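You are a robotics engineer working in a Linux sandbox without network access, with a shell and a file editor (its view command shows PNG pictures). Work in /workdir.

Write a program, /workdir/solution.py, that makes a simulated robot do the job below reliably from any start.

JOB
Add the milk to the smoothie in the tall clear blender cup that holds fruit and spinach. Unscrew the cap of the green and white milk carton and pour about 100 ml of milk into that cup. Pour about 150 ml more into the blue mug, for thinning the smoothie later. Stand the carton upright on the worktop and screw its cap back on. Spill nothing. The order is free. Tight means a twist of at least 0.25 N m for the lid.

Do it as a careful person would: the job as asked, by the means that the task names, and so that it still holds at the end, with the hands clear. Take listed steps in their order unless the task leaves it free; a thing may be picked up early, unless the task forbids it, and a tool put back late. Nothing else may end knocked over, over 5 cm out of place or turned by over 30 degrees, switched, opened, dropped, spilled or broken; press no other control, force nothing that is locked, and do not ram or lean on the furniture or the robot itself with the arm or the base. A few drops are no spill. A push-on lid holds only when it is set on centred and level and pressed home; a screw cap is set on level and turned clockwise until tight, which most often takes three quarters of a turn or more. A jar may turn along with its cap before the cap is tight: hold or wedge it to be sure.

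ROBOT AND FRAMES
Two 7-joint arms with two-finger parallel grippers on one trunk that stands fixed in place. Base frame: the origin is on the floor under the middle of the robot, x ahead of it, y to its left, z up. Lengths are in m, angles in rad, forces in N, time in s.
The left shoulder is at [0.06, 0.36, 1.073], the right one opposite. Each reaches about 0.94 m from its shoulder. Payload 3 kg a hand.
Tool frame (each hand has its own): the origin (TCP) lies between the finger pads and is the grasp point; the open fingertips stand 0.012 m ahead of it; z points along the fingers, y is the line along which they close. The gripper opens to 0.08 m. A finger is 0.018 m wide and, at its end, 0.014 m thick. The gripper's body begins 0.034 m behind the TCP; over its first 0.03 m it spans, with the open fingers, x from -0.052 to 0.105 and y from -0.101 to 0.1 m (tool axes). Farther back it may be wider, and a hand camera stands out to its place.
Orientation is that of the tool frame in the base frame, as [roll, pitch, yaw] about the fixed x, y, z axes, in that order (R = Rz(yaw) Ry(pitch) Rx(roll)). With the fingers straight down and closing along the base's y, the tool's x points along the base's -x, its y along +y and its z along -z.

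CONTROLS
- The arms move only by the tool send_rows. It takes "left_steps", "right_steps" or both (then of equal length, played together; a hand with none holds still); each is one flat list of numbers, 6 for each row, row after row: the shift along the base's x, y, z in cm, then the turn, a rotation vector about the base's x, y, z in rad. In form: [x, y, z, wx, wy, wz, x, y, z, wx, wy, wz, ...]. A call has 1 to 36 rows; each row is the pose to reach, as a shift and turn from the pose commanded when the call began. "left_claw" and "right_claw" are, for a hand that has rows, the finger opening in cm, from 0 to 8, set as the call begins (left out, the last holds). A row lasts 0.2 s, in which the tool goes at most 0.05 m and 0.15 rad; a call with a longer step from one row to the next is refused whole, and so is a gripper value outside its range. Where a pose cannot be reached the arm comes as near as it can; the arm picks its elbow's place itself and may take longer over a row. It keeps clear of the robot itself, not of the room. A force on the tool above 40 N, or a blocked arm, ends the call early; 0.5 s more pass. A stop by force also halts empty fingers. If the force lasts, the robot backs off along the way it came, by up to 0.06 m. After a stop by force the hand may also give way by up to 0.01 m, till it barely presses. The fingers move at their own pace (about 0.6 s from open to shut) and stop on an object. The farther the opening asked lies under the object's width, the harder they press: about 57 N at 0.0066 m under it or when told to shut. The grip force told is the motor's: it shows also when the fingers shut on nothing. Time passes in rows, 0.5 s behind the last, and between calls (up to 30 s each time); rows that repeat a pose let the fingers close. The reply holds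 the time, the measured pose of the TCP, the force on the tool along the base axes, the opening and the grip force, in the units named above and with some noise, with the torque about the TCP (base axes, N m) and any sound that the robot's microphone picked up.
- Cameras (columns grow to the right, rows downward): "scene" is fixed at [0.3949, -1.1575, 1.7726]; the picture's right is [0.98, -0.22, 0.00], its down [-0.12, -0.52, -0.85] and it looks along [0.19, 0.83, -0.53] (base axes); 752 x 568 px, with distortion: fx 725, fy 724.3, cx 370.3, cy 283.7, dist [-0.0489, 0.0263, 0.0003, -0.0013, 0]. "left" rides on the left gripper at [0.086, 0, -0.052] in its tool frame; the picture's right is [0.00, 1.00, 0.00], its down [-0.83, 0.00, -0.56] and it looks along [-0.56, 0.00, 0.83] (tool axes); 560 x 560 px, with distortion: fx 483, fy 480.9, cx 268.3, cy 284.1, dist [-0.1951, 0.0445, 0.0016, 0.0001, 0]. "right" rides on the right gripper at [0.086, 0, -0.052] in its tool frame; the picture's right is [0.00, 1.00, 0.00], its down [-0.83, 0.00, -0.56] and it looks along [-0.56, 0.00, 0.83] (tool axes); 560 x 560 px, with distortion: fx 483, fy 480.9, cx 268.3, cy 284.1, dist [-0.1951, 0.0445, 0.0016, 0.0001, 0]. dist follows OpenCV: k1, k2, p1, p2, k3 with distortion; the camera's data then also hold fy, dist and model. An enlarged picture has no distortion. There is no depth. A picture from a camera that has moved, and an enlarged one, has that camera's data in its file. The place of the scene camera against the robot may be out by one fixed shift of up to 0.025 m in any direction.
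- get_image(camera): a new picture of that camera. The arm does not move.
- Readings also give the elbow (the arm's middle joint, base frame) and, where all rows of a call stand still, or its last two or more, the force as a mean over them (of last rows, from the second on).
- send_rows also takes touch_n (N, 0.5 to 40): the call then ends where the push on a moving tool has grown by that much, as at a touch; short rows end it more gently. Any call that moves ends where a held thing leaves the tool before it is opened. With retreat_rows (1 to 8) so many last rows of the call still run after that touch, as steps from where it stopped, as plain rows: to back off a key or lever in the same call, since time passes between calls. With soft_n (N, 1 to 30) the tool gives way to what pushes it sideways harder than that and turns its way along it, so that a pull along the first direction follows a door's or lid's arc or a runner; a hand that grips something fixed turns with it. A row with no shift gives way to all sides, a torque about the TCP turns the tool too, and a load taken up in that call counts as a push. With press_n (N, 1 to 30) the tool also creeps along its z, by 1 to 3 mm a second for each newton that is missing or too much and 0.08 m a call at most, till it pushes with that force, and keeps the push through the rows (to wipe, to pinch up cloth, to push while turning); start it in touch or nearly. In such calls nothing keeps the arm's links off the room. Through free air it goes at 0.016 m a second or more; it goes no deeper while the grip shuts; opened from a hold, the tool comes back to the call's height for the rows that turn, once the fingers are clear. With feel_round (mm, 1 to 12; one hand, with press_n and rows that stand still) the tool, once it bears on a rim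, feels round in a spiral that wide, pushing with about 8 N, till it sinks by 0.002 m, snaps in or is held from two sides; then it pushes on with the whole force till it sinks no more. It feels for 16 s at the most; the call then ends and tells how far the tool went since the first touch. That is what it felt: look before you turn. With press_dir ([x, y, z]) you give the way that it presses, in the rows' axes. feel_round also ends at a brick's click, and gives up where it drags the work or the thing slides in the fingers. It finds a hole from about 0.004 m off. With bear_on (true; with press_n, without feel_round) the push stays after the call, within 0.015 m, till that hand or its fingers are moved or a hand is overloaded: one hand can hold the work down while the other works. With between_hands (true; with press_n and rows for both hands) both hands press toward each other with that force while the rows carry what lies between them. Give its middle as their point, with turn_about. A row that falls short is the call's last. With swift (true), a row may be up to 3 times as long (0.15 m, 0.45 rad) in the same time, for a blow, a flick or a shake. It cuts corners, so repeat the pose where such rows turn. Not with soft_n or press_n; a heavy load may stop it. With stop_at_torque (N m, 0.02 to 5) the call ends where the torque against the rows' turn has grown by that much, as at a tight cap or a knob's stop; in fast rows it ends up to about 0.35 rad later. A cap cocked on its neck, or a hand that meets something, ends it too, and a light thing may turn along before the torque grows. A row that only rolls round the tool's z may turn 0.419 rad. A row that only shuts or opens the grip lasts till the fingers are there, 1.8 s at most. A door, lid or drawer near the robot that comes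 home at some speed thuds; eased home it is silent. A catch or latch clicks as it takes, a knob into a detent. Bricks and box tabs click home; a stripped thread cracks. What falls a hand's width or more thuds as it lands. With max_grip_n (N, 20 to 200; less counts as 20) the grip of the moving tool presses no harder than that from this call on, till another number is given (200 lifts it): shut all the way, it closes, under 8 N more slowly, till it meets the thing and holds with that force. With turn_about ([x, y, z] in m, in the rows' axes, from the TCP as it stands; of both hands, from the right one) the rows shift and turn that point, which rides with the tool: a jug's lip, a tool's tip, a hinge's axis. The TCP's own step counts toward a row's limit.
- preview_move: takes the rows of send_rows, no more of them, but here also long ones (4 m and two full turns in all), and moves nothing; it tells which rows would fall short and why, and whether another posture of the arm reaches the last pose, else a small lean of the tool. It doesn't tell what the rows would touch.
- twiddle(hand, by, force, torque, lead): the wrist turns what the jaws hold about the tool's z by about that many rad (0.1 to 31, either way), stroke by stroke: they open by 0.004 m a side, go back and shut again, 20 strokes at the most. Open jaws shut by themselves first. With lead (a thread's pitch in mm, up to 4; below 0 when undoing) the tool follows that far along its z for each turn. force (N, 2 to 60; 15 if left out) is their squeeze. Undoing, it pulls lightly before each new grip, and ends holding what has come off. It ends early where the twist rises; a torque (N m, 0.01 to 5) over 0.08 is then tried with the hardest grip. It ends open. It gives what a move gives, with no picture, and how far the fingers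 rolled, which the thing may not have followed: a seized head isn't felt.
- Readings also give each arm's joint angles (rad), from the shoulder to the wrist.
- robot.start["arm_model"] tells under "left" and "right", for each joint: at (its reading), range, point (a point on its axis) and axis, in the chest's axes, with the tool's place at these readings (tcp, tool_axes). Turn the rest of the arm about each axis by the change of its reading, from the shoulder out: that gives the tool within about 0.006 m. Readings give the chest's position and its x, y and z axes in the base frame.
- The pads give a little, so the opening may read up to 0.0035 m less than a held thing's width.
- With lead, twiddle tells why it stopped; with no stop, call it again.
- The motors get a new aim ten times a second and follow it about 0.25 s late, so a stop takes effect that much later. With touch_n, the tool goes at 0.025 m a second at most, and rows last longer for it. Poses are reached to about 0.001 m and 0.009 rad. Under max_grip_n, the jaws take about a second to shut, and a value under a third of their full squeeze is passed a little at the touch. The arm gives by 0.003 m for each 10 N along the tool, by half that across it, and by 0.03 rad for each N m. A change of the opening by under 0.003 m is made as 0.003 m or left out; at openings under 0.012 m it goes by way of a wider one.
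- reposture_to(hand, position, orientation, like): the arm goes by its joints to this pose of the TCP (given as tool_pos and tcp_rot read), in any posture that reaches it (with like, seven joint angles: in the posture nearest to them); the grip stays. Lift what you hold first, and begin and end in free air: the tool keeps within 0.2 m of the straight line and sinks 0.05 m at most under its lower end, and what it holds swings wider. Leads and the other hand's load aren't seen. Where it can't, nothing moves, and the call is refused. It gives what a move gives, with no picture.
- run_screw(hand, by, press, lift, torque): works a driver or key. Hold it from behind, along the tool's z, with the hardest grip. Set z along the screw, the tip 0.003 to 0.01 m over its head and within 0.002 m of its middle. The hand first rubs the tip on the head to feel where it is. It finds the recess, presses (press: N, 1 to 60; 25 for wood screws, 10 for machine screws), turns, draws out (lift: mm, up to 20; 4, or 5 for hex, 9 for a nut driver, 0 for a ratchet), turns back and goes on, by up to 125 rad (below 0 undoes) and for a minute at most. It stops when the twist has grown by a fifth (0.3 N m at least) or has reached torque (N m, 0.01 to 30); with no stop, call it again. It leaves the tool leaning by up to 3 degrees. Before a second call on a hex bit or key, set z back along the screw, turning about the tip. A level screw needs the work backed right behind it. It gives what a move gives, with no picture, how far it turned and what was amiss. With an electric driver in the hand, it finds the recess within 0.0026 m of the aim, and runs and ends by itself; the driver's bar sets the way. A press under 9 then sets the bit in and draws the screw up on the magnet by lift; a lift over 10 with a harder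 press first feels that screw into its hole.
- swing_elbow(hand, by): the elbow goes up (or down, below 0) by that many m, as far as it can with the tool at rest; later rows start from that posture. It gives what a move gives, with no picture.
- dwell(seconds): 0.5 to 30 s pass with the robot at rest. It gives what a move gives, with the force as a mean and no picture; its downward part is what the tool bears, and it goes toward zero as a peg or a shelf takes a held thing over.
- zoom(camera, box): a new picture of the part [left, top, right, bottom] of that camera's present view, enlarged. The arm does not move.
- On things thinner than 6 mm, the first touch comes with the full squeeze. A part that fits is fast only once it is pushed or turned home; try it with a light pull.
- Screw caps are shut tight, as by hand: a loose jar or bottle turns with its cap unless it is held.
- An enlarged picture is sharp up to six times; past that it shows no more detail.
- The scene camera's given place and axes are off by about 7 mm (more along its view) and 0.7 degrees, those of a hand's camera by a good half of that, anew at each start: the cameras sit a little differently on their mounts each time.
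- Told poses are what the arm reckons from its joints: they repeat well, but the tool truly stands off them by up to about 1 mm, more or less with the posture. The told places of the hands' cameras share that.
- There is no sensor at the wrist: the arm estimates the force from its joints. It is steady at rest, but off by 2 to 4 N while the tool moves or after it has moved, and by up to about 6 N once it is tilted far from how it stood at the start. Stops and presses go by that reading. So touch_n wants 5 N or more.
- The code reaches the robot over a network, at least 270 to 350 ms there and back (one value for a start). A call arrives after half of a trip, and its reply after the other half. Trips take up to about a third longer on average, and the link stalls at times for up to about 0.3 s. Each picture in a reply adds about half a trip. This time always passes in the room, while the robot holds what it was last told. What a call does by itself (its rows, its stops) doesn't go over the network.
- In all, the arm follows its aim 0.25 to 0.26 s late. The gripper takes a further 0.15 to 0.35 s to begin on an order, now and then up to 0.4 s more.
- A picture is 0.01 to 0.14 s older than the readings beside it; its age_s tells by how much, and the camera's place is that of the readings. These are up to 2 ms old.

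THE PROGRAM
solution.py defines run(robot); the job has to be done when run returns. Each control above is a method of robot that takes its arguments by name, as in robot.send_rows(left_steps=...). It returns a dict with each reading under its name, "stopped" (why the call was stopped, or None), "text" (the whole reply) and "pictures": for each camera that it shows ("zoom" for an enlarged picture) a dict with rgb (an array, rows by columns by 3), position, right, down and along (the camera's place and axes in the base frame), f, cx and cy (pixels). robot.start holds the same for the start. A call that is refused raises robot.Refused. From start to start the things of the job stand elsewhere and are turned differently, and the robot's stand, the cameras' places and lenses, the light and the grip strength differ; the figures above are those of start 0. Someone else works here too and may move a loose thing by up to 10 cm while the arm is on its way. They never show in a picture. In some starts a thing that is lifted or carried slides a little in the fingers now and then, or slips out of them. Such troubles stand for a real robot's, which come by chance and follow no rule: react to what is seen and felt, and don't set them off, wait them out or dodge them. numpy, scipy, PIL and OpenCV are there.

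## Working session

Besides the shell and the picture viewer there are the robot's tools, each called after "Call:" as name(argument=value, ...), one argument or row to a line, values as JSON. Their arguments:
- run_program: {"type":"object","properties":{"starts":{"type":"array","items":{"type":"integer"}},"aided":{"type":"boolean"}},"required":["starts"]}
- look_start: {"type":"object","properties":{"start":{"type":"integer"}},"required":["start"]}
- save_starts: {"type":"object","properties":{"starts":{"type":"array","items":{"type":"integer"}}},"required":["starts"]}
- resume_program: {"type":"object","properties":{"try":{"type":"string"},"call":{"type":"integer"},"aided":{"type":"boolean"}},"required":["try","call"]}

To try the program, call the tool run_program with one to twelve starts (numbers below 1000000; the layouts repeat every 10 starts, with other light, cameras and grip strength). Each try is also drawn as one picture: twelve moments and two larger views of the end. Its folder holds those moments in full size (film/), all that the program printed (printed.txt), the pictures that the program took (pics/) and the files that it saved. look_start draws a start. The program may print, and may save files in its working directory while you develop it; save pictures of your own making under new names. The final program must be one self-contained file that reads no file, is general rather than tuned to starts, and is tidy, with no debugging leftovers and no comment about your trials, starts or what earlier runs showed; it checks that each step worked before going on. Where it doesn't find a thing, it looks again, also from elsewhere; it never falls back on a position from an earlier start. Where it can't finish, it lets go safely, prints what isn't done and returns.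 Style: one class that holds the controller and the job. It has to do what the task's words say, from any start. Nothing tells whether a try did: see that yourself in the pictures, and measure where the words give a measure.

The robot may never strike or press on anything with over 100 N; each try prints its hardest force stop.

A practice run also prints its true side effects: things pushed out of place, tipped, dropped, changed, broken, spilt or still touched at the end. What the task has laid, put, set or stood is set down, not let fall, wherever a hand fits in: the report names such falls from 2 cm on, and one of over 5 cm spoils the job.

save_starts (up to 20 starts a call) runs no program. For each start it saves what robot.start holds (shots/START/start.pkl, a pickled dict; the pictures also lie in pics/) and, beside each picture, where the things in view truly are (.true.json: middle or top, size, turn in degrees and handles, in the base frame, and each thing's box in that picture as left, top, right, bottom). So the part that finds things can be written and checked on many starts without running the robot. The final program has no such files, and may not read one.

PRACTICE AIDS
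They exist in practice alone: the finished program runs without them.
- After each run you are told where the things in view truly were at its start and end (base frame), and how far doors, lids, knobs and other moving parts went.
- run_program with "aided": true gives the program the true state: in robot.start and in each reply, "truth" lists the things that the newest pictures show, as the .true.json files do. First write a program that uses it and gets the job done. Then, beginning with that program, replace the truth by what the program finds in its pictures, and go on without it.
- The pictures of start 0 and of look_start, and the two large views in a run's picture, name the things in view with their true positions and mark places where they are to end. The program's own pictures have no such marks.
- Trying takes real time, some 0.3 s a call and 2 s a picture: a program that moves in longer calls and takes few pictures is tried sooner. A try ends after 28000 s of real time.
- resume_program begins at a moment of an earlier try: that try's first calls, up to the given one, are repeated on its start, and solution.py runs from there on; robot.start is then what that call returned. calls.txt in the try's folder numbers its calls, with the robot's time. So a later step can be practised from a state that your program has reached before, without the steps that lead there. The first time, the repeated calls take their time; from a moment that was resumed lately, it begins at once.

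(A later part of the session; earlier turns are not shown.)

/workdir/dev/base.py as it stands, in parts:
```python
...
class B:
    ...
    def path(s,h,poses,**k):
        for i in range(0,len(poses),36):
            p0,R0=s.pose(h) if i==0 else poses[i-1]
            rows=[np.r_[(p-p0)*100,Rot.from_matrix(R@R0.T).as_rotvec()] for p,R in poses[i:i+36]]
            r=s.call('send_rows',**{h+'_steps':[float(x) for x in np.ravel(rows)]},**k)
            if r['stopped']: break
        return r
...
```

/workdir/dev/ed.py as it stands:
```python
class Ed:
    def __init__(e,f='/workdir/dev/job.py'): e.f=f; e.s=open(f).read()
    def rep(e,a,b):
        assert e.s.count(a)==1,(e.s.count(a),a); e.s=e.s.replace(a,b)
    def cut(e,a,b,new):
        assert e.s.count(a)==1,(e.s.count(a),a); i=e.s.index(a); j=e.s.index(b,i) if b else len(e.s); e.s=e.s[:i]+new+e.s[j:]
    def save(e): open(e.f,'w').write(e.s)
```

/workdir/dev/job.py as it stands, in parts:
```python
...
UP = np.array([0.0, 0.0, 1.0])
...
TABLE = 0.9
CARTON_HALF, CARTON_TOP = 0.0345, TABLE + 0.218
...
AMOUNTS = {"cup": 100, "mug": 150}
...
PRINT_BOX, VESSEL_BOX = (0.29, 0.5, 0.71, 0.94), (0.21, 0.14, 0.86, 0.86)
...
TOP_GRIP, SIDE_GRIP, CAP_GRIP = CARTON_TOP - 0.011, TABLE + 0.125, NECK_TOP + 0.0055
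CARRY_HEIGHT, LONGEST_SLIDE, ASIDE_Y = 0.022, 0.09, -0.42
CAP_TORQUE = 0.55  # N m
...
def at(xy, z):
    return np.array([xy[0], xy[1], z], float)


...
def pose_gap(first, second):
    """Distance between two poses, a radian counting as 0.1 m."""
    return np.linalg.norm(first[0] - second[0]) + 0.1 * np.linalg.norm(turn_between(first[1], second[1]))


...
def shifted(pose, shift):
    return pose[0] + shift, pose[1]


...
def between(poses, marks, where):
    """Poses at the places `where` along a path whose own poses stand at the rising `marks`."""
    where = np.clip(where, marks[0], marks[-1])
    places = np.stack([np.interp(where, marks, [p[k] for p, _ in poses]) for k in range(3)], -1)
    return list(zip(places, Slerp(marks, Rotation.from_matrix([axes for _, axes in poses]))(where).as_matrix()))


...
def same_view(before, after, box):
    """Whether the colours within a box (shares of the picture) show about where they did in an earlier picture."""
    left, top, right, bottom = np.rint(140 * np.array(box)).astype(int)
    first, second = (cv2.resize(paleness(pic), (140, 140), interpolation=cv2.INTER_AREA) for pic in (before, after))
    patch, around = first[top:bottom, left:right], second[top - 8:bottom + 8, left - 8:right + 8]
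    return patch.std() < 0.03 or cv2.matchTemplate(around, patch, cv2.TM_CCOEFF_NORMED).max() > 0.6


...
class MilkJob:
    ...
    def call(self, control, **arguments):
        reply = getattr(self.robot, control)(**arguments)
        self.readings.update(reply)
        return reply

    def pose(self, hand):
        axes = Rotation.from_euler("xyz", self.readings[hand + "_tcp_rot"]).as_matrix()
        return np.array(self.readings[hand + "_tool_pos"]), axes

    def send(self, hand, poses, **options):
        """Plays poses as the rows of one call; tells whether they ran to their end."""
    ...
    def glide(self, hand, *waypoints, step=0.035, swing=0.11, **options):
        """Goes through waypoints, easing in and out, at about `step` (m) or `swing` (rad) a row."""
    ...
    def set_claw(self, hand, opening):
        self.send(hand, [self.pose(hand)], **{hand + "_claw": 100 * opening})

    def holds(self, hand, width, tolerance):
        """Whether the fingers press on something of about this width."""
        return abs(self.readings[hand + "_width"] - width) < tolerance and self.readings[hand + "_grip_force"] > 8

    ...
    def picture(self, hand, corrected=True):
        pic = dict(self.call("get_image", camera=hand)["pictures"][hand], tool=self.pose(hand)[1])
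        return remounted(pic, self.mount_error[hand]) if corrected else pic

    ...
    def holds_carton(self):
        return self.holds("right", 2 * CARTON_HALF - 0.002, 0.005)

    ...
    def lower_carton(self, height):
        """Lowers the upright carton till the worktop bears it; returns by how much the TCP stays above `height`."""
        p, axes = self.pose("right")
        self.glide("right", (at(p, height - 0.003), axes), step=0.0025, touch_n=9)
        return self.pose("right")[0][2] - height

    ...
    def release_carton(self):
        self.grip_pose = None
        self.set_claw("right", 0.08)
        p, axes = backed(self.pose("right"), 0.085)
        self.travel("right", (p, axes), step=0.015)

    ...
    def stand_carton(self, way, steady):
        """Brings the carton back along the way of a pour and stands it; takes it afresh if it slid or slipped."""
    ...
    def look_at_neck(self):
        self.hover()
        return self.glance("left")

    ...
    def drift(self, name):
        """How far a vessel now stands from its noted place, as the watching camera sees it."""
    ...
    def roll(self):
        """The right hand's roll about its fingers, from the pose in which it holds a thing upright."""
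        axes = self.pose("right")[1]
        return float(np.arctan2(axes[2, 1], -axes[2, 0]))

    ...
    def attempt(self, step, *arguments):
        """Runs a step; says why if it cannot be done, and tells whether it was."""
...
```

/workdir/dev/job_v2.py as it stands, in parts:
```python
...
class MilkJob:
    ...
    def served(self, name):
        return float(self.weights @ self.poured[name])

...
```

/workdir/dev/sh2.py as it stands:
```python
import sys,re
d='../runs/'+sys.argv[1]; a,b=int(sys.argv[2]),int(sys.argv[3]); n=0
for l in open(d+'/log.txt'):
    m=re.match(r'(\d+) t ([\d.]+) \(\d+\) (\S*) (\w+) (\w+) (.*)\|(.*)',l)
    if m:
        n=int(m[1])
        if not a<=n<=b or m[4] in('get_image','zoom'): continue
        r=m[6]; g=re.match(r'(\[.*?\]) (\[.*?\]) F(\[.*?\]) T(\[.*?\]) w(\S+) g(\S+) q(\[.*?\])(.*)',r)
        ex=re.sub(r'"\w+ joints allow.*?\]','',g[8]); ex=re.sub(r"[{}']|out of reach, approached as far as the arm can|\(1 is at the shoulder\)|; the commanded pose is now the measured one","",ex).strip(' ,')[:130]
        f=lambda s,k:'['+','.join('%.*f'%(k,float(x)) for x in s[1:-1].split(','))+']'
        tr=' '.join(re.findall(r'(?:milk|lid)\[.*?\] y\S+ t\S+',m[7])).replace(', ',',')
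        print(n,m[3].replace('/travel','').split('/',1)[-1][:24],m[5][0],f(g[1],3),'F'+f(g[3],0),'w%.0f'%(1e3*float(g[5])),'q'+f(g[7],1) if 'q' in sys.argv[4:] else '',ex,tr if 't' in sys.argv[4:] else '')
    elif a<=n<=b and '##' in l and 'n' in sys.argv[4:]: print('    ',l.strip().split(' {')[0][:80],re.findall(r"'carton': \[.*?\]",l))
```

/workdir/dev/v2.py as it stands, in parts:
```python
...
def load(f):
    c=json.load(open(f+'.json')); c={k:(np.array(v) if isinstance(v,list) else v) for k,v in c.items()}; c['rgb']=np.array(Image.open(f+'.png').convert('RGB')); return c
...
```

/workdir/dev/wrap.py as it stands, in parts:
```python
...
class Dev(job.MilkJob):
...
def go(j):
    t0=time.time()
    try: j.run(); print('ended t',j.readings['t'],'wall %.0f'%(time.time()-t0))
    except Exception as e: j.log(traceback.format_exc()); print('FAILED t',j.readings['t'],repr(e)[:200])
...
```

Call:
resume_program(
  try="015_start110",
  call=35,
  aided=true,
)

```text
start 110: the program ran to its end; ended at 119 s after 24 calls; force stops 0; side effects: none; picture: runs/019_start110/film.png
truly, at the start (base frame, m): milk carton middle [0.634, -0.488, 1.016], turned -69.0 degrees; tall blender cup middle [0.856, -0.001, 0.969], turned -75.0 degrees; mug middle [0.602, 0.237, 0.947], turned 173.0 degrees; worktop top [0.86, -0.14, 0.9], turned -90.0 degrees; lid middle [0.634, -0.488, 1.131], turned -69.0 degrees; spinach leaf middle [0.859, -0.005, 1.008], turned 46.0 degrees; spinach leaf middle [0.855, 0.016, 0.995], turned 1.0 degrees; spinach leaf middle [0.874, -0.016, 1.005], turned -7.0 degrees; spinach leaf middle [0.879, -0.003, 1.005], turned 87.0 degrees; spinach leaf middle [0.884, 0.007, 0.995], turned 117.0 degrees
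truly, at the end (base frame, m): milk carton middle [0.567, 0.001, 1.016], turned 0.0 degrees; tall blender cup middle [0.856, -0.001, 0.969], turned -75.0 degrees; mug middle [0.602, 0.237, 0.947], turned 173.0 degrees; worktop top [0.86, -0.14, 0.9], turned -90.0 degrees; lid middle [0.567, 0.001, 1.131], turned 0.0 degrees; spinach leaf middle [0.855, 0.016, 0.995], turned 1.0 degrees; spinach leaf middle [0.859, -0.005, 1.008], turned 46.0 degrees; spinach leaf middle [0.884, 0.007, 0.995], turned 117.0 degrees; spinach leaf middle [0.879, -0.003, 1.005], turned 87.0 degrees; honey bottle middle [0.868, -0.143, 0.966], turned 138.0 degrees; honey cap middle [0.898, -0.101, 0.93], turned 138.0 degrees; measuring cup middle [0.896, -0.164, 0.922], turned -72.0 degrees; honey lid middle [0.924, -0.077, 0.949], turned to 123.2 degrees (shut 0.0, open 165.0); pulse key middle [0.955, -0.053, 1.037], slid to -0.0 (shut 0.0, open 0.004); speed dial middle [0.968, -0.1, 1.036], turned to 0.0 degrees (shut 0.0, open 110.0); drive coupling middle [1.011, -0.058, 1.048], turned to -0.0 degrees (shut 0.0, open 360.0)
truly, parts that move: honey lid turns from 0 (shut) to 165 (open) degrees: 123.2 at the start, 123.2 to 123.2 on the way, 123.2 at the end; pulse key slides from 0 (shut) to 4 (open) mm: -0 at the start, -0 to -0 on the way, -0 at the end; speed dial turns from 0 (shut) to 110 (open) degrees: 0 at the start, 0 to 0 on the way, 0 at the end; drive coupling turns from 0 (shut) to 360 (open) degrees: -0 at the start, -0 to -0 on the way, -0 at the end
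start [67.6, [0.5661, -0.0049, 1.0247], 0.0799, 0.1, [-3.6, -2.5, -3.0], None] [([0.566, 0.001, 1.016], 0.0, 0)]
grip 25 [69.6, [0.5656, -0.0049, 1.0246], 0.0673, 20.9, [-3.6, -2.7, -2.8], None] [([0.566, 0.001, 1.016], 0.0, 0)]
  dwell [72.4, [0.5656, -0.0049, 1.0246], 0.0673, 21.1, [-3.3, -2.7, -2.9], None] [([0.566, 0.001, 1.016], 0.0, 0)]
grip 30 [75.6, [0.5657, -0.0048, 1.0247], 0.0671, 27.8, [-3.1, -2.5, -2.7], None] [([0.566, 0.001, 1.016], 0.0, 0)]
  dwell [78.4, [0.5657, -0.0048, 1.0247], 0.0671, 28.0, [-3.2, -2.6, -2.6], None] [([0.566, 0.001, 1.016], 0.0, 0)]
grip 35 [81.4, [0.5658, -0.005, 1.0248], 0.0671, 31.0, [-3.2, -3.3, -3.0], None] [([0.566, 0.001, 1.016], 0.0, 0)]
  dwell [84.2, [0.5658, -0.005, 1.0248], 0.0671, 31.0, [-3.6, -3.0, -3.2], None] [([0.566, 0.001, 1.016], 0.0, 0)]
  lift [85.7, [0.5657, -0.0058, 1.0458], 0.0671, 30.9, [-2.8, -3.0, -10.8], None] [([0.566, 0.0, 1.037], 0.0, 0)]
  dwell [91.5, [0.5658, -0.0058, 1.0461], 0.0671, 30.8, [-2.6, -3.0, -10.5], None] [([0.566, 0.0, 1.038], 0.0, 0)]
  down [92.9, [0.5662, -0.0057, 1.0252], 0.0671, 31.0, [-3.9, -1.7, -9.2], None] [([0.567, 0.0, 1.017], 0.0, 0)]
grip 38 [96.5, [0.5664, -0.0057, 1.0254], 0.0669, 33.3, [-3.7, -2.0, 0.1], None] [([0.567, 0.001, 1.016], 0.0, 0)]
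  dwell [99.3, [0.5664, -0.0057, 1.0254], 0.0669, 32.6, [-3.5, -2.2, 0.6], None] [([0.567, 0.001, 1.016], 0.0, 0)]
grip 41 [102.5, [0.566, -0.0056, 1.0243], 0.0669, 37.6, [-3.4, -2.4, -2.6], None] [([0.567, 0.001, 1.016], 0.0, 0)]
  dwell [105.3, [0.566, -0.0056, 1.0243], 0.0669, 37.2, [-3.2, -2.3, -2.4], None] [([0.567, 0.001, 1.016], 0.0, 0)]
grip 44 [108.1, [0.566, -0.0055, 1.0243], 0.0669, 42.3, [-3.1, -2.5, -2.5], None] [([0.567, 0.001, 1.016], 0.0, 0)]
  dwell [110.9, [0.566, -0.0055, 1.0243], 0.0669, 43.0, [-3.0, -2.2, -2.3], None] [([0.567, 0.001, 1.016], 0.0, 0)]
grip 47 [114.2, [0.566, -0.0055, 1.0244], 0.0667, 43.0, [-3.2, -2.6, -2.2], None] [([0.567, 0.001, 1.016], 0.0, 0)]
  dwell [117.0, [0.566, -0.0055, 1.0244], 0.0667, 42.6, [-3.1, -2.5, -2.5], None] [([0.567, 0.001, 1.016], 0.0, 0)]
```

Call:
resume_program(
  try="015_start114",
  call=19,
  aided=true,
)

```text
start 114: the program ran to its end; ended at 39 s after 4 calls; force stops 0; side effects: none; picture: runs/020_start114/film.png
truly, at the start (base frame, m): milk carton middle [0.64, -0.408, 1.016], turned -39.0 degrees; tall blender cup middle [0.906, 0.048, 0.969], turned -75.0 degrees; mug middle [0.685, -0.02, 0.947], turned 5.0 degrees; worktop top [0.91, -0.09, 0.9], turned -90.0 degrees; lid middle [0.64, -0.408, 1.131], turned -39.0 degrees
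truly, at the end (base frame, m): milk carton middle [0.634, -0.366, 1.016], turned -34.0 degrees; tall blender cup middle [0.906, 0.048, 0.969], turned -75.0 degrees; mug middle [0.685, -0.02, 0.947], turned 5.0 degrees; worktop top [0.91, -0.09, 0.9], turned -90.0 degrees; lid middle [0.634, -0.366, 1.131], turned -34.0 degrees; spinach leaf middle [0.859, -0.37, 0.931], turned -75.0 degrees; spinach leaf middle [0.869, -0.35, 0.927], turned -127.0 degrees; spinach leaf middle [0.859, -0.364, 0.918], turned -97.0 degrees; spinach leaf middle [0.863, -0.39, 0.922], turned -39.0 degrees; spinach bowl middle [0.885, -0.37, 0.934], turned -90.0 degrees; spinach leaf middle [0.881, -0.398, 0.928], turned 30.0 degrees; spinach leaf middle [0.903, -0.345, 0.93], turned 160.0 degrees; spinach leaf middle [0.899, -0.384, 0.935], turned 79.0 degrees; spinach leaf middle [0.9, -0.363, 0.915], turned 132.0 degrees; spinach leaf middle [0.906, -0.376, 0.925], turned 108.0 degrees; mango chunk middle [0.865, -0.546, 0.919], turned -82.0 degrees
start [29.8, [0.6396, -0.4083, 1.1285], 0.0657, 52.5, [1.4, -1.0, -7.0], None] [([0.64, -0.408, 1.038], -39.0, 0)]
carry [32.9, [0.6346, -0.3663, 1.1299], 0.0676, 0.0, [-1.3, -0.5, 0.3], "stopped in row 3 (right hand): the force on the tool changed by as much as was asked; the commanded pose now lies on the row's line, as far along as the tool got"] [([0.634, -0.366, 1.016], -34.0, 0)]
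  dwell [34.8, [0.6346, -0.3665, 1.1297], 0.0657, 53.3, [-1.4, -1.3, 3.0], None] [([0.634, -0.366, 1.016], -34.0, 0)]
open [36.5, [0.6345, -0.3665, 1.1286], 0.0794, 0.1, [-1.1, -1.2, 0.7], None] [([0.634, -0.366, 1.016], -34.0, 0)]
  dwell [38.4, [0.6345, -0.3665, 1.1289], 0.0794, 0.2, [-1.1, -1.2, 0.7], None] [([0.634, -0.366, 1.016], -34.0, 0)]
```

```bash
cd /workdir/dev; for r in 014_start93 014_start95 014_start96 011_start70; do echo $r; grep -E "carry|lower_carton" ../runs/$r/log.txt | grep send_rows | head -16 | sed -E 's/^([0-9]+) t ([0-9.]+) \([0-9]+\) (\S+) send_rows right (\[[^]]*\]) (\[[^]]*\]) (F\[[^]]*\]) (T\[[^]]*\]) (w\S+) (g\S+).*/\1 \2 \3 \4 \6 \7/' ; done 2>&1 | cut -c1-150; sed -n 100,200p ../runs/012_start109/calls.txt | tr '\n' ';'
```

```text
014_start93
12 20.7 carry_by_top/travel/travel [0.6785, -0.0905, 1.1616] F[-0.7, 0.1, 2.0] T[-0.08, -0.06, -0.05]
14 25.1 open_carton/take_carton/carry_by_top [0.6794, -0.0916, 1.1065] F[-0.6, 0.4, 0.4] T[-0.06, -0.04, 0.14]
15 27.1 carry_by_top/grip_carton/set_claw [0.6793, -0.0913, 1.1071] F[-1.2, 0.5, 0.4] T[-0.03, -0.1, 0.11]
18 30.1 take_carton/carry_by_top/carry [0.6797, -0.0918, 1.1286] F[-1.2, 0.5, -6.9] T[-0.15, -0.05, -0.19]
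20 32.9 take_carton/carry_by_top/carry [0.5663, -0.0804, 1.1296] F[-1.1, -0.6, -6.5] T[0.02, -0.13, -0.15]
22 36.9 take_carton/carry_by_top/lower_carton [0.5672, -0.0804, 1.1072] F[-0.3, -1.4, 1.4] T[0.11, -0.2, 0.02]
23 39.0 take_carton/carry_by_top/set_claw [0.5672, -0.0804, 1.1074] F[-0.3, -0.5, 0.4] T[-0.07, -0.13, -0.05]
24 40.5 carry_by_top/travel/travel [0.5664, -0.0802, 1.1736] F[-0.5, -0.6, -0.7] T[-0.02, -0.08, -0.16]
54 126.1 serve/serve/carry [0.5681, -0.0851, 1.0471] F[-2.9, 3.9, -7.8] T[-0.13, -0.05, -0.38]
56 131.1 serve/serve/carry [0.7057, -0.0094, 1.1004] F[-2.8, 2.1, -6.9] T[-0.18, -0.36, -0.21]
80 156.9 serve/serve/carry [0.7055, -0.0095, 1.1007] F[-1.6, 2.5, -6.5] T[-0.23, -0.26, -0.18]
82 161.9 serve/stand_carton/carry [0.568, -0.0864, 1.0471] F[-3.7, 2.8, -7.5] T[0.03, -0.03, -0.41]
84 166.2 serve/stand_carton/lower_carton [0.5683, -0.0859, 1.0255] F[-3.3, 2.8, -4.3] T[-0.1, -0.06, -0.23]
92 181.9 serve/serve/carry [0.5675, -0.0855, 1.0464] F[-2.4, 2.9, -8.0] T[0.02, -0.03, -0.37]
94 186.9 serve/serve/carry [0.7063, -0.0088, 1.0998] F[-1.0, 2.2, -6.5] T[-0.19, -0.3, 0.01]
109 206.4 serve/serve/carry [0.7052, -0.009, 1.1003] F[-2.1, 1.7, -5.6] T[-0.18, -0.36, -0.17]
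014_start95
12 19.7 carry_by_top/travel/travel [0.5599, -0.2943, 1.1621] F[-0.9, -0.1, 0.1] T[0.1, -0.21, 0.19]
14 24.0 open_carton/take_carton/carry_by_top [0.5594, -0.2945, 1.1061] F[0.5, -0.4, 2.8] T[0.01, 0.02, 0.37]
15 26.0 carry_by_top/grip_carton/set_claw [0.5595, -0.2948, 1.1064] F[0.8, -0.5, 2.6] T[0.0, 0.06, 0.37]
18 28.9 take_carton/carry_by_top/carry [0.5596, -0.2942, 1.1291] F[0.5, 0.6, -7.2] T[-0.21, 0.02, 0.1]
20 33.2 take_carton/carry_by_top/carry [0.5666, -0.0004, 1.1275] F[0.8, -0.2, -6.7] T[-0.14, -0.06, 0.03]
22 37.2 take_carton/carry_by_top/lower_carton [0.5676, -0.0009, 1.1063] F[2.0, 0.5, 0.4] T[-0.14, 0.26, 0.36]
23 39.3 take_carton/carry_by_top/set_claw [0.5675, -0.0009, 1.1065] F[1.1, -0.1, 0.6] T[0.01, 0.18, 0.28]
24 40.7 carry_by_top/travel/travel [0.5667, -0.0006, 1.1739] F[0.3, 0.8, 0.1] T[-0.23, 0.14, 0.06]
54 126.1 serve/serve/carry [0.568, -0.0073, 1.0463] F[3.0, 1.1, -8.5] T[-0.08, 0.05, 0.25]
56 130.9 serve/serve/carry [0.7551, 0.0391, 1.0512] F[2.2, 1.4, -6.6] T[-0.38, -0.18, 0.28]
80 155.9 serve/serve/carry [0.7538, 0.0397, 1.0512] F[1.9, 1.5, -7.1] T[-0.36, -0.22, 0.37]
82 161.0 serve/stand_carton/carry [0.5682, -0.0079, 1.0472] F[4.5, 2.1, -6.7] T[-0.05, 0.15, 0.53]
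84 165.1 serve/stand_carton/lower_carton [0.5685, -0.0073, 1.0246] F[2.8, 2.7, -3.1] T[-0.37, -0.01, 0.67]
92 180.3 serve/serve/carry [0.5688, -0.0069, 1.047] F[2.5, 2.8, -7.9] T[-0.2, -0.02, 0.27]
94 185.3 serve/serve/carry [0.7537, 0.0394, 1.0505] F[0.8, 0.6, -6.0] T[-0.55, -0.24, 0.21]
109 204.3 serve/serve/carry [0.7537, 0.0397, 1.0515] F[2.0, 1.9, -5.7] T[-0.5, -0.22, 0.43]
014_start96
12 19.2 carry_by_top/travel/travel [0.5224, -0.2375, 1.1625] F[0.3, 0.4, 1.5] T[-0.05, 0.03, 0.09]
14 23.7 open_carton/take_carton/carry_by_top [0.5218, -0.2368, 1.1067] F[1.9, -0.4, 2.5] T[0.13, 0.2, 0.06]
15 25.6 carry_by_top/grip_carton/set_claw [0.5218, -0.2368, 1.1069] F[1.8, -0.6, 2.1] T[0.08, 0.23, 0.09]
18 28.7 take_carton/carry_by_top/carry [0.5219, -0.2368, 1.1287] F[1.4, 0.2, -8.2] T[0.15, 0.06, -0.03]
20 35.2 take_carton/carry_by_top/carry [0.5665, 0.0, 1.1287] F[2.1, -1.8, -4.2] T[0.09, 0.08, -0.08]
22 39.2 take_carton/carry_by_top/lower_carton [0.5671, -0.0006, 1.1067] F[-0.2, -1.7, 2.0] T[0.14, -0.06, -0.07]
23 41.6 take_carton/carry_by_top/set_claw [0.5672, -0.0007, 1.1069] F[0.5, -1.4, 2.8] T[0.11, -0.08, 0.04]
24 43.1 carry_by_top/travel/travel [0.568, -0.0003, 1.1741] F[0.4, -0.2, 0.7] T[0.23, 0.11, -0.12]
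53 127.9 serve/serve/carry [0.5674, -0.0052, 1.047] F[-0.5, -0.7, -3.3] T[-0.76, 0.16, -0.34]
55 133.2 serve/serve/carry [0.7568, 0.0907, 1.0535] F[-1.9, 0.0, -3.3] T[-0.71, 0.1, -0.41]
83 163.3 serve/serve/carry [0.7557, 0.0906, 1.0526] F[-1.2, -0.5, -4.6] T[-0.61, 0.01, -0.28]
85 168.4 serve/stand_carton/carry [0.5677, -0.0057, 1.0471] F[-0.8, 0.5, -2.0] T[-0.72, 0.23, -0.29]
87 172.7 serve/stand_carton/lower_carton [0.5681, -0.0052, 1.0255] F[-0.8, 0.2, -1.1] T[-0.68, 0.07, -0.26]
95 188.8 serve/serve/carry [0.5682, -0.0055, 1.0468] F[0.0, 1.1, -3.5] T[-0.56, 0.12, -0.19]
97 194.1 serve/serve/carry [0.756, 0.0912, 1.0527] F[-2.4, 0.5, -3.2] T[-0.6, 0.1, -0.41]
106 210.5 serve/serve/carry [0.7559, 0.0908, 1.0521] F[-2.1, 1.0, -3.0] T[-0.78, -0.02, -0.44]
011_start70
6 12.5 carry_by_top/sight_carton/travel [0.6386, -0.4863, 1.2205] F[-0.8, 1.1, -0.4] T[-0.32, 0.15, -0.14]
8 17.4 carry_by_top/sight_carton/travel [0.6324, -0.4849, 1.2191] F[2.2, -1.3, -1.6] T[-0.01, 0.23, -0.04]
10 19.4 carry_by_top/sight_carton/travel [0.638, -0.4868, 1.1689] F[0.5, -0.4, -0.3] T[-0.22, 0.22, -0.25]
12 21.2 take_carton/carry_by_top/travel [0.6329, -0.4881, 1.1618] F[0.6, -0.8, -0.7] T[-0.05, 0.32, 0.03]
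14 25.6 open_carton/take_carton/carry_by_top [0.6338, -0.4882, 1.1067] F[-1.8, -0.6, 0.6] T[0.03, -0.1, -0.02]
15 27.3 take_carton/carry_by_top/set_claw [0.6338, -0.4883, 1.1068] F[-1.7, -0.8, 0.6] T[0.04, -0.09, -0.04]
18 30.2 carry_by_top/carry/carry [0.6339, -0.4883, 1.1282] F[-0.2, 0.1, -10.6] T[-0.02, 0.07, -0.32]
20 36.8 carry_by_top/carry/carry [0.569, -0.0001, 1.1293] F[-0.2, -0.9, -9.4] T[0.09, -0.03, -0.06]
22 41.0 take_carton/carry_by_top/lower_carton [0.5689, 0.0001, 1.1067] F[0.1, -0.6, -5.8] T[0.14, 0.01, 0.2]
23 42.5 take_carton/carry_by_top/set_claw [0.5689, 0.0001, 1.1069] F[0.1, -1.2, -1.2] T[0.13, 0.15, 0.12]
24 43.9 take_carton/carry_by_top/travel [0.5689, -0.0002, 1.1771] F[0.5, 1.7, -3.3] T[-0.27, 0.08, 0.19]
54 129.8 serve/carry/carry [0.5698, -0.0043, 1.0472] F[0.8, -1.8, -9.7] T[0.0, -0.01, -0.08]
56 134.8 serve/carry/carry [0.7567, -0.0093, 1.0819] F[0.9, -1.4, -8.1] T[-0.32, -0.27, 0.02]
80 161.3 serve/carry/carry [0.7559, -0.0089, 1.082] F[-0.7, 0.6, -8.9] T[-0.06, -0.28, -0.45]
82 166.2 stand_carton/carry/carry [0.5697, -0.0037, 1.0471] F[0.4, -2.3, -5.9] T[-0.12, 0.03, -0.1]
84 170.2 serve/stand_carton/lower_carton [0.5696, -0.0037, 1.0254] F[-2.2, -1.9, 1.0] T[-0.24, 0.0, -0.1]
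100 190.7 s send_rows;101 195.3 s send_rows;102 195.6 s get_image;103 197.3 s send_rows;104 199.7 s send_rows;105 200.7 s send_rows;106 201.0 s get_image;107 202.8 s send_rows;108 203.1 s get_image;109 207.0 s send_rows;110 208.9 s send_rows;111 209.2 s get_image;112 209.7 s get_image;113 214.7 s send_rows;114 215.0 s get_image;115 215.5 s zoom;116 218.1 s send_rows;117 218.3 s get_image;118 220.3 s send_rows;119 224.9 s send_rows;120 225.2 s get_image;121 227.0 s send_rows;122 229.4 s send_rows;123 230.4 s send_rows;124 230.7 s get_image;125 232.4 s send_rows;126 232.8 s get_image;127 236.7 s send_rows;128 238.6 s send_rows;129 238.9 s get_image;130 239.4 s get_image;131 244.4 s send_rows;132 244.8 s get_image;133 245.2 s zoom;134 247.9 s send_rows;135 248.2 s get_image;136 250.1 s send_rows;137 254.7 s send_rows;138 255.0 s get_image;139 256.7 s send_rows;140 259.1 s send_rows;141 260.1 s send_rows;142 260.4 s get_image;143 262.2 s send_rows;144 262.5 s get_image;145 266.4 s send_rows;146 268.3 s send_rows;147 268.6 s get_image;148 269.1 s get_image;149 274.1 s send_rows;150 274.4 s get_image;151 274.9 s zoom;152 276.7 s send_rows;153 277.0 s get_image;154 281.8 s send_rows;155 282.1 s get_image;156 282.6 s get_image;157 283.1 s zoom;158 283.6 s get_image;159 284.0 s zoom;160 291.0 s send_rows;161 291.3 s zoom;162 292.5 s send_rows;163 292.8 s zoom;164 294.0 s send_rows;165 294.3 s zoom;166 295.6 s send_rows;167 295.9 s zoom;168 297.1 s send_rows;169 297.4 s zoom;170 298.6 s send_rows;171 298.9 s zoom;172 300.0 s send_rows;173 300.3 s zoom;174 301.5 s send_rows;175 301.8 s zoom;176 303.0 s send_rows;177 303.3 s zoom;178 304.5 s send_rows;179 304.8 s zoom;180 305.9 s send_rows;181 306.2 s zoom;182 307.4 s send_rows;183 307.7 s zoom;184 309.3 s send_rows;185 309.6 s zoom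;186 312.0 s send_rows;187 312.3 s get_image;188 317.1 s send_rows;189 317.4 s get_image;190 321.2 s send_rows;191 325.8 s send_rows;192 326.1 s get_image;193 327.4 s send_rows;194 327.7 s get_image;195 328.4 s get_image;196 328.9 s zoom;197 331.2 s send_rows;198 349.2 s send_rows;199 350.6 s send_rows;200 351.7 s send_rows;
```

```bash
cd /workdir/dev; cat > e4.py <<'E'
from ed import Ed
e=Ed()
e.rep('''CAP_TORQUE = 0.55  # N m
''','''CARTON_SQUEEZE, CAP_TORQUE = 36, 0.55  # N, N m
''')
e.rep('''    def set_claw(self, hand, opening):
        self.send(hand, [self.pose(hand)], **{hand + "_claw": 100 * opening})
''','''    def set_claw(self, hand, opening, **options):
        self.send(hand, [self.pose(hand)], **{hand + "_claw": 100 * opening}, **options)
''')
e.rep('''def lattice(boxes''','''def room_to_slide(pose):
    """How far the carton, held from the side at a pose, can slide along itself before it meets the worktop."""
    height, upright, tipped = pose[0][2] - TABLE, -pose[1][2, 0], abs(pose[1][2, 1])
    return min((height - CARTON_HALF * tipped) / max(upright, 0.1) - (SIDE_GRIP - TABLE), LONGEST_SLIDE)


def nearest_of(poses, pose):
    """The number of the pose on a path that lies nearest to a given one."""
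    return int(np.argmin([pose_gap(pose, other) for other in poses]))


def lattice(boxes''')
e.rep('''            reached = np.argmin([pose_gap(self.pose(hand), pose) for pose in poses])
            return self.send(hand, poses[reached:], **options)
''','''            return self.send(hand, poses[nearest_of(poses, self.pose(hand)):], **options)
''')
e.rep('''        self.has_cap = self.cap_rest = None
''','''        self.slid = 0.0
        self.has_cap = self.cap_rest = None
''')
e.cut('''    def holds_carton(self):''','''    def lower_carton''','''    def holds_carton(self):
        if self.readings["right_width"] < 0.075 and self.readings["right_grip_force"] < 8:
            self.call("dwell", seconds=1.5)  # the fingers are slack and still closing
        return self.holds("right", 2 * CARTON_HALF - 0.004, 0.006)

    def grip_carton(self):
        """Shuts the right hand without crushing the carton and notes how its print shows; tells whether it holds."""
        self.set_claw("right", 0, max_grip_n=CARTON_SQUEEZE)
        self.grip_view, self.slid = self.picture("right"), 0.0
        return self.holds_carton()

    def sits_fast(self, passed):
        """Whether the carton's print shows as before; if not, notes how far it can have slid at the poses passed."""
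        held, view = self.holds_carton(), self.picture("right")
        if held and same_view(self.grip_view, view, PRINT_BOX):
            return True
        self.grip_view, self.slid = view, max(self.slid, CARRY_HEIGHT, *map(room_to_slide, passed))
        return False

    def lift(self, *waypoints):
        """Raises or rights the carton, whatever the load; tells whether it arrived without sliding."""
        ran = self.glide("right", *waypoints, step=0.008, swing=0.09)
        return self.sits_fast(waypoints) and ran

    def carry(self, *waypoints):
        """Carries the carton slowly, with a look at it where the load changes; tells whether it arrived unslid."""
        for change in (6, 8, 12, 20):
            ran = self.glide("right", *waypoints, step=0.02, swing=0.06, touch_n=change)
            reached = nearest_of(waypoints, self.pose("right"))
            if not self.sits_fast(waypoints[:reached + 1]):
                break
            if ran:
                return pose_gap(self.pose("right"), waypoints[-1]) < 0.02
            waypoints = waypoints[reached:]
        return False

''')
e.rep('''self.carry(way[0], step=0.008) and self.carry(*way, ends[1], step=0.025, swing=0.09)''','''self.lift(way[0]) and self.carry(*way, ends[1])''')
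e.cut('''    def stand_carton(self, way, steady):''','''            self.release_carton()
            if self.hold_from_side''','''    def stand_carton(self, way):
        """Brings the carton back along the way of a pour and stands it; takes it afresh if it slid or slipped."""
        start, upright = over_spot = shifted(self.grip_pose, CARRY_HEIGHT * UP)
        for _ in range(5):
            here = self.pose("right")
            if not self.holds_carton() or pose_gap(here, (at(start, here[0][2]), upright)) < 0.006:
                break
            back = [shifted(pose, self.slid * UP) for pose in way[nearest_of(way, here)::-1] + [over_spot]]
            if (not self.slid or self.lift(back[0])) and self.carry(*back):
                break
        if self.holds_carton():
            early = self.lower_carton(self.grip_pose[0][2])
            if self.look_at_neck() < 0.003 and early < 0.002 and not self.slid:
                return
''')
e.cut('''            steady = self.carry(way[0], step=0.008)''','''            if self.served[name] > AMOUNTS[name] - 12''','''            if self.lift(way[0]) and self.carry(*way, path[1][0]) and self.drift(name) < 0.015:
                self.attempt(self.meter, name, path)
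                if self.holds_carton():
                    self.lift(*between(path[1], path[0], np.linspace(self.roll(), path[0][0], 8)))
            self.stand_carton(way)
''')
e.save()
E
python3 e4.py; awk 'length>120' job.py; grep -n "steady" job.py
cat > stub_021.py <<'E'
import sys,os; sys.path.insert(0,'/workdir/dev')
from wrap import *
class P:
    def __init__(s,robot):
        s.r=robot; s.start=dict(pickle.load(open('/workdir/shots/0/start.pkl','rb')))
        a=robot.get_image(camera='left'); b=robot.get_image(camera='right')
        s.start.update(robot.start); s.start.update(a); s.start.update(b); s.start['pictures']=dict(left=a['pictures']['left'],right=b['pictures']['right'])
    def __getattr__(s,k): return getattr(s.r,k)
def run(robot):
    go(Dev(robot if 'arm_model' in robot.start and 'left' in robot.start.get('pictures',{}) else P(robot)))
E
cp stub_021.py ../solution.py
```

```text
(no output)
```

Call:
resume_program(
  try="015_start114",
  call=1,
  aided=true,
)

```text
start 114: the program ran to its end; ended at 420 s after 193 calls; force stops 0; side effects: none; picture: runs/021_start114/film.png
truly, at the start (base frame, m): milk carton middle [0.64, -0.408, 1.016], turned -39.0 degrees; tall blender cup middle [0.906, 0.048, 0.969], turned -75.0 degrees; mug middle [0.685, -0.02, 0.947], turned 5.0 degrees; worktop top [0.91, -0.09, 0.9], turned -90.0 degrees; lid middle [0.64, -0.408, 1.131], turned -39.0 degrees
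truly, at the end (base frame, m): milk carton middle [0.583, -0.095, 1.016], turned 0.0 degrees; tall blender cup middle [0.906, 0.048, 0.969], turned -75.0 degrees; mug middle [0.685, -0.02, 0.947], turned 5.0 degrees; worktop top [0.91, -0.09, 0.9], turned -90.0 degrees; lid middle [0.583, -0.095, 1.131], turned 89.0 degrees
truly, parts that move: honey lid turns from 0 (shut) to 165 (open) degrees: 123.2 at the start, 123.2 to 123.2 on the way, 123.2 at the end; pulse key slides from 0 (shut) to 4 (open) mm: -0 at the start, -0 to -0 on the way, -0 at the end; safety collar slides from 0 (shut) to 2 (open) mm: -0 at the start, -0 to -0 on the way, -0 at the end; speed dial turns from 0 (shut) to 110 (open) degrees: 0 at the start, 0 to 0 on the way, 0 at the end; drive coupling turns from 0 (shut) to 360 (open) degrees: -0 at the start, -0 to -0 on the way, -0 at the end; kitchen scale tare button slides from 0 (shut) to 2 (open) mm: -0 at the start, -0 to -0 on the way, -0 at the end
Done: about 102 ml of 100 ml of milk went into the cup.
Done: about 149 ml of 150 ml of milk went into the mug.
The carton is closed.
ended t 419.9 wall 2992
```

```bash
cd /workdir/dev; python3 sh2.py 021_start114 1 193 t | grep -vE "go_to_lookout|sight_carton|move_watcher|/tip|^[0-9]+ (meter|tip)" | cut -c1-250 | sed -e 's/stopped: .*force on the tool changed.*milk/FORCE milk/' -e 's/lid\[.*//'
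```

```text
12 carry_by_top r [0.639,-0.407,1.162] F[-1,-1,1] w80   milk[0.64,-0.408,1.016] y-39.0 t0 
14 take_carton/carry_by_top r [0.639,-0.408,1.107] F[1,-1,1] w80   milk[0.64,-0.408,1.016] y-39.0 t0 
15 grip_carton/set_claw r [0.639,-0.408,1.107] F[1,-1,1] w66   milk[0.64,-0.408,1.016] y-39.0 t0 
18 carry_by_top/lift r [0.639,-0.408,1.128] F[0,-1,-6] w66   milk[0.639,-0.408,1.038] y-39.0 t0 
20 carry_by_top/carry r [0.633,-0.367,1.131] F[-2,-0,2] w68  FORCE milk[0.633,-0.365,1.016] y-34.0 t0 
21 sits_fast/holds_carton r [0.633,-0.368,1.133] F[0,1,8] w26   milk[0.633,-0.366,1.017] y-34.0 t1 
23 carry_by_top/set_claw r [0.634,-0.368,1.133] F[-0,-2,1] w80   milk[0.633,-0.367,1.016] y-34.0 t0 
24 carry_by_top r [0.632,-0.368,1.200] F[-0,-0,-2] w80   milk[0.633,-0.367,1.016] y-34.0 t0 
34 carry_by_top r [0.633,-0.366,1.163] F[1,-3,1] w80   milk[0.633,-0.367,1.016] y-34.0 t0 
36 take_carton/carry_by_top r [0.633,-0.366,1.107] F[-2,1,-1] w80   milk[0.633,-0.367,1.016] y-34.0 t0 
37 grip_carton/set_claw r [0.633,-0.366,1.106] F[-1,1,-2] w66   milk[0.633,-0.367,1.017] y-34.0 t0 
40 carry_by_top/lift r [0.633,-0.367,1.128] F[1,-0,-8] w66   milk[0.634,-0.367,1.038] y-34.0 t0 
42 carry_by_top/carry r [0.583,-0.089,1.129] F[0,-1,-7] w66   milk[0.583,-0.09,1.039] y0.0 t0 
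44 carry_by_top/lower_carto r [0.583,-0.090,1.106] F[-1,-2,0] w66   milk[0.584,-0.09,1.016] y0.0 t0 
45 carry_by_top/set_claw r [0.583,-0.090,1.107] F[-0,-1,-1] w80   milk[0.584,-0.09,1.016] y0.0 t0 
46 carry_by_top r [0.583,-0.089,1.173] F[0,-2,-0] w80   milk[0.584,-0.09,1.016] y0.0 t0 
47 take_carton/set_claw r [0.583,-0.089,1.173] F[-0,-2,-0] w80   milk[0.584,-0.09,1.016] y0.0 t0 
48 take_carton r [0.583,-0.305,1.192] F[0,-2,1] w80   milk[0.584,-0.09,1.016] y0.0 t0 
49 take_carton r [0.583,-0.179,1.025] F[-1,-3,-1] w80   milk[0.584,-0.09,1.016] y0.0 t0 
56 close_from_side r [0.583,-0.149,1.025] F[-1,-4,-0] w80   milk[0.584,-0.09,1.016] y0.0 t0 
58 hold_from_side/close_fro r [0.583,-0.095,1.025] F[0,-3,-1] w80   milk[0.584,-0.09,1.016] y0.0 t0 
59 grip_carton/set_claw r [0.583,-0.095,1.025] F[1,-2,-1] w67   milk[0.583,-0.09,1.017] y0.0 t0 
62 unscrew l [0.582,-0.090,1.161] F[-0,1,2] w45   milk[0.583,-0.09,1.017] y0.0 t0 
63 open_carton/unscrew l [0.582,-0.089,1.139] F[0,-1,2] w45   milk[0.583,-0.09,1.017] y0.0 t0 
64 unscrew/set_claw l [0.582,-0.089,1.139] F[0,-1,1] w26   milk[0.583,-0.09,1.017] y0.0 t0 
65 open_carton/unscrew l [0.584,-0.089,1.148] F[-1,-0,0] w26  stopped: it has come off its thread and is still held, fingers rolled: -7.33, strokes: 3 milk[0.583,-0.09,1.017] y0.0 t0 
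66 unscrew l [0.583,-0.089,1.177] F[-0,-1,-1] w26   milk[0.583,-0.09,1.017] y0.0 t0 
79 serve/lift r [0.583,-0.095,1.097] F[-1,-2,-9] w67   milk[0.583,-0.09,1.089] y0.0 t0 
81 serve/carry r [0.807,0.024,1.104] F[-1,-2,-8] w67   milk[0.801,0.028,1.099] y1.0 t48 
114 serve/lift r [0.808,0.024,1.105] F[-2,-2,-8] w67   milk[0.802,0.029,1.099] y1.0 t48 
116 stand_carton/carry r [0.662,-0.053,1.135] F[-2,-2,-8] w67  FORCE milk[0.658,-0.048,1.122] y0.0 t17 
118 stand_carton/carry r [0.584,-0.095,1.047] F[-1,-2,-8] w67   milk[0.584,-0.09,1.033] y-1.0 t2 
120 stand_carton/lower_carto r [0.584,-0.096,1.031] F[-1,-2,-5] w67  FORCE milk[0.584,-0.091,1.017] y-1.0 t1 
123 release_carton/set_claw r [0.584,-0.096,1.031] F[-2,-2,-2] w80   milk[0.584,-0.094,1.016] y0.0 t0 
124 release_carton r [0.583,-0.180,1.031] F[-1,-2,-2] w80   milk[0.584,-0.094,1.016] y0.0 t0 
127 close_from_side r [0.583,-0.153,1.024] F[-0,-2,-1] w80   milk[0.584,-0.094,1.016] y0.0 t0 
129 hold_from_side/close_fro r [0.583,-0.098,1.025] F[-1,-3,-2] w80   milk[0.584,-0.094,1.016] y0.0 t0 
130 grip_carton/set_claw r [0.583,-0.099,1.025] F[-0,-2,-1] w67   milk[0.583,-0.094,1.017] y0.0 t0 
136 serve/lift r [0.583,-0.099,1.047] F[0,-2,-10] w67   milk[0.583,-0.094,1.039] y0.0 t0 
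138 serve/carry r [0.566,-0.032,1.023] F[-1,-3,-7] w67   milk[0.561,-0.027,1.018] y-8.0 t48 
168 serve/lift r [0.566,-0.032,1.025] F[0,-2,-7] w67   milk[0.561,-0.027,1.019] y-8.0 t48 
170 stand_carton/carry r [0.583,-0.099,1.046] F[-2,-2,-5] w67   milk[0.583,-0.094,1.038] y0.0 t1 
172 stand_carton/lower_carto r [0.583,-0.099,1.025] F[0,-2,-5] w67  FORCE milk[0.583,-0.094,1.017] y0.0 t1 
179 set_cap_on l [0.585,-0.094,1.151] F[-1,0,1] w26   milk[0.583,-0.094,1.017] y0.0 t1 
180 screw_on/set_cap_on l [0.584,-0.095,1.141] F[1,3,10] w26  the left tool went since the first touch: [-0.0004, -0.0001, 0.0] milk[0.583,-0.094,1.017] y0.0 t0 
181 screw_on l [0.585,-0.095,1.138] F[-2,0,2] w41  stopped: the twist at the wrist rose to the torque asked for, fingers rolled: 4.695, strokes: 5 milk[0.583,-0.094,1.017] y0.0 t1 
182 screw_on l [0.584,-0.094,1.168] F[-0,0,0] w41   milk[0.583,-0.094,1.017] y0.0 t1 
183 screw_on l [0.585,-0.094,1.168] F[-1,-0,1] w41   milk[0.583,-0.094,1.017] y0.0 t0 
185 release_carton/set_claw r [0.583,-0.099,1.025] F[-2,-2,-3] w80   milk[0.583,-0.095,1.016] y0.0 t0 
186 release_carton r [0.582,-0.184,1.024] F[0,-1,-3] w80   milk[0.583,-0.095,1.016] y0.0 t0 
188 withdraw r [0.583,-0.310,1.201] F[1,-0,-2] w80   milk[0.583,-0.095,1.016] y0.0 t0 
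190 free_left_hand/set_claw l [0.391,0.250,1.430] F[-1,-1,2] w80   milk[0.583,-0.095,1.016] y0.0 t0 
```

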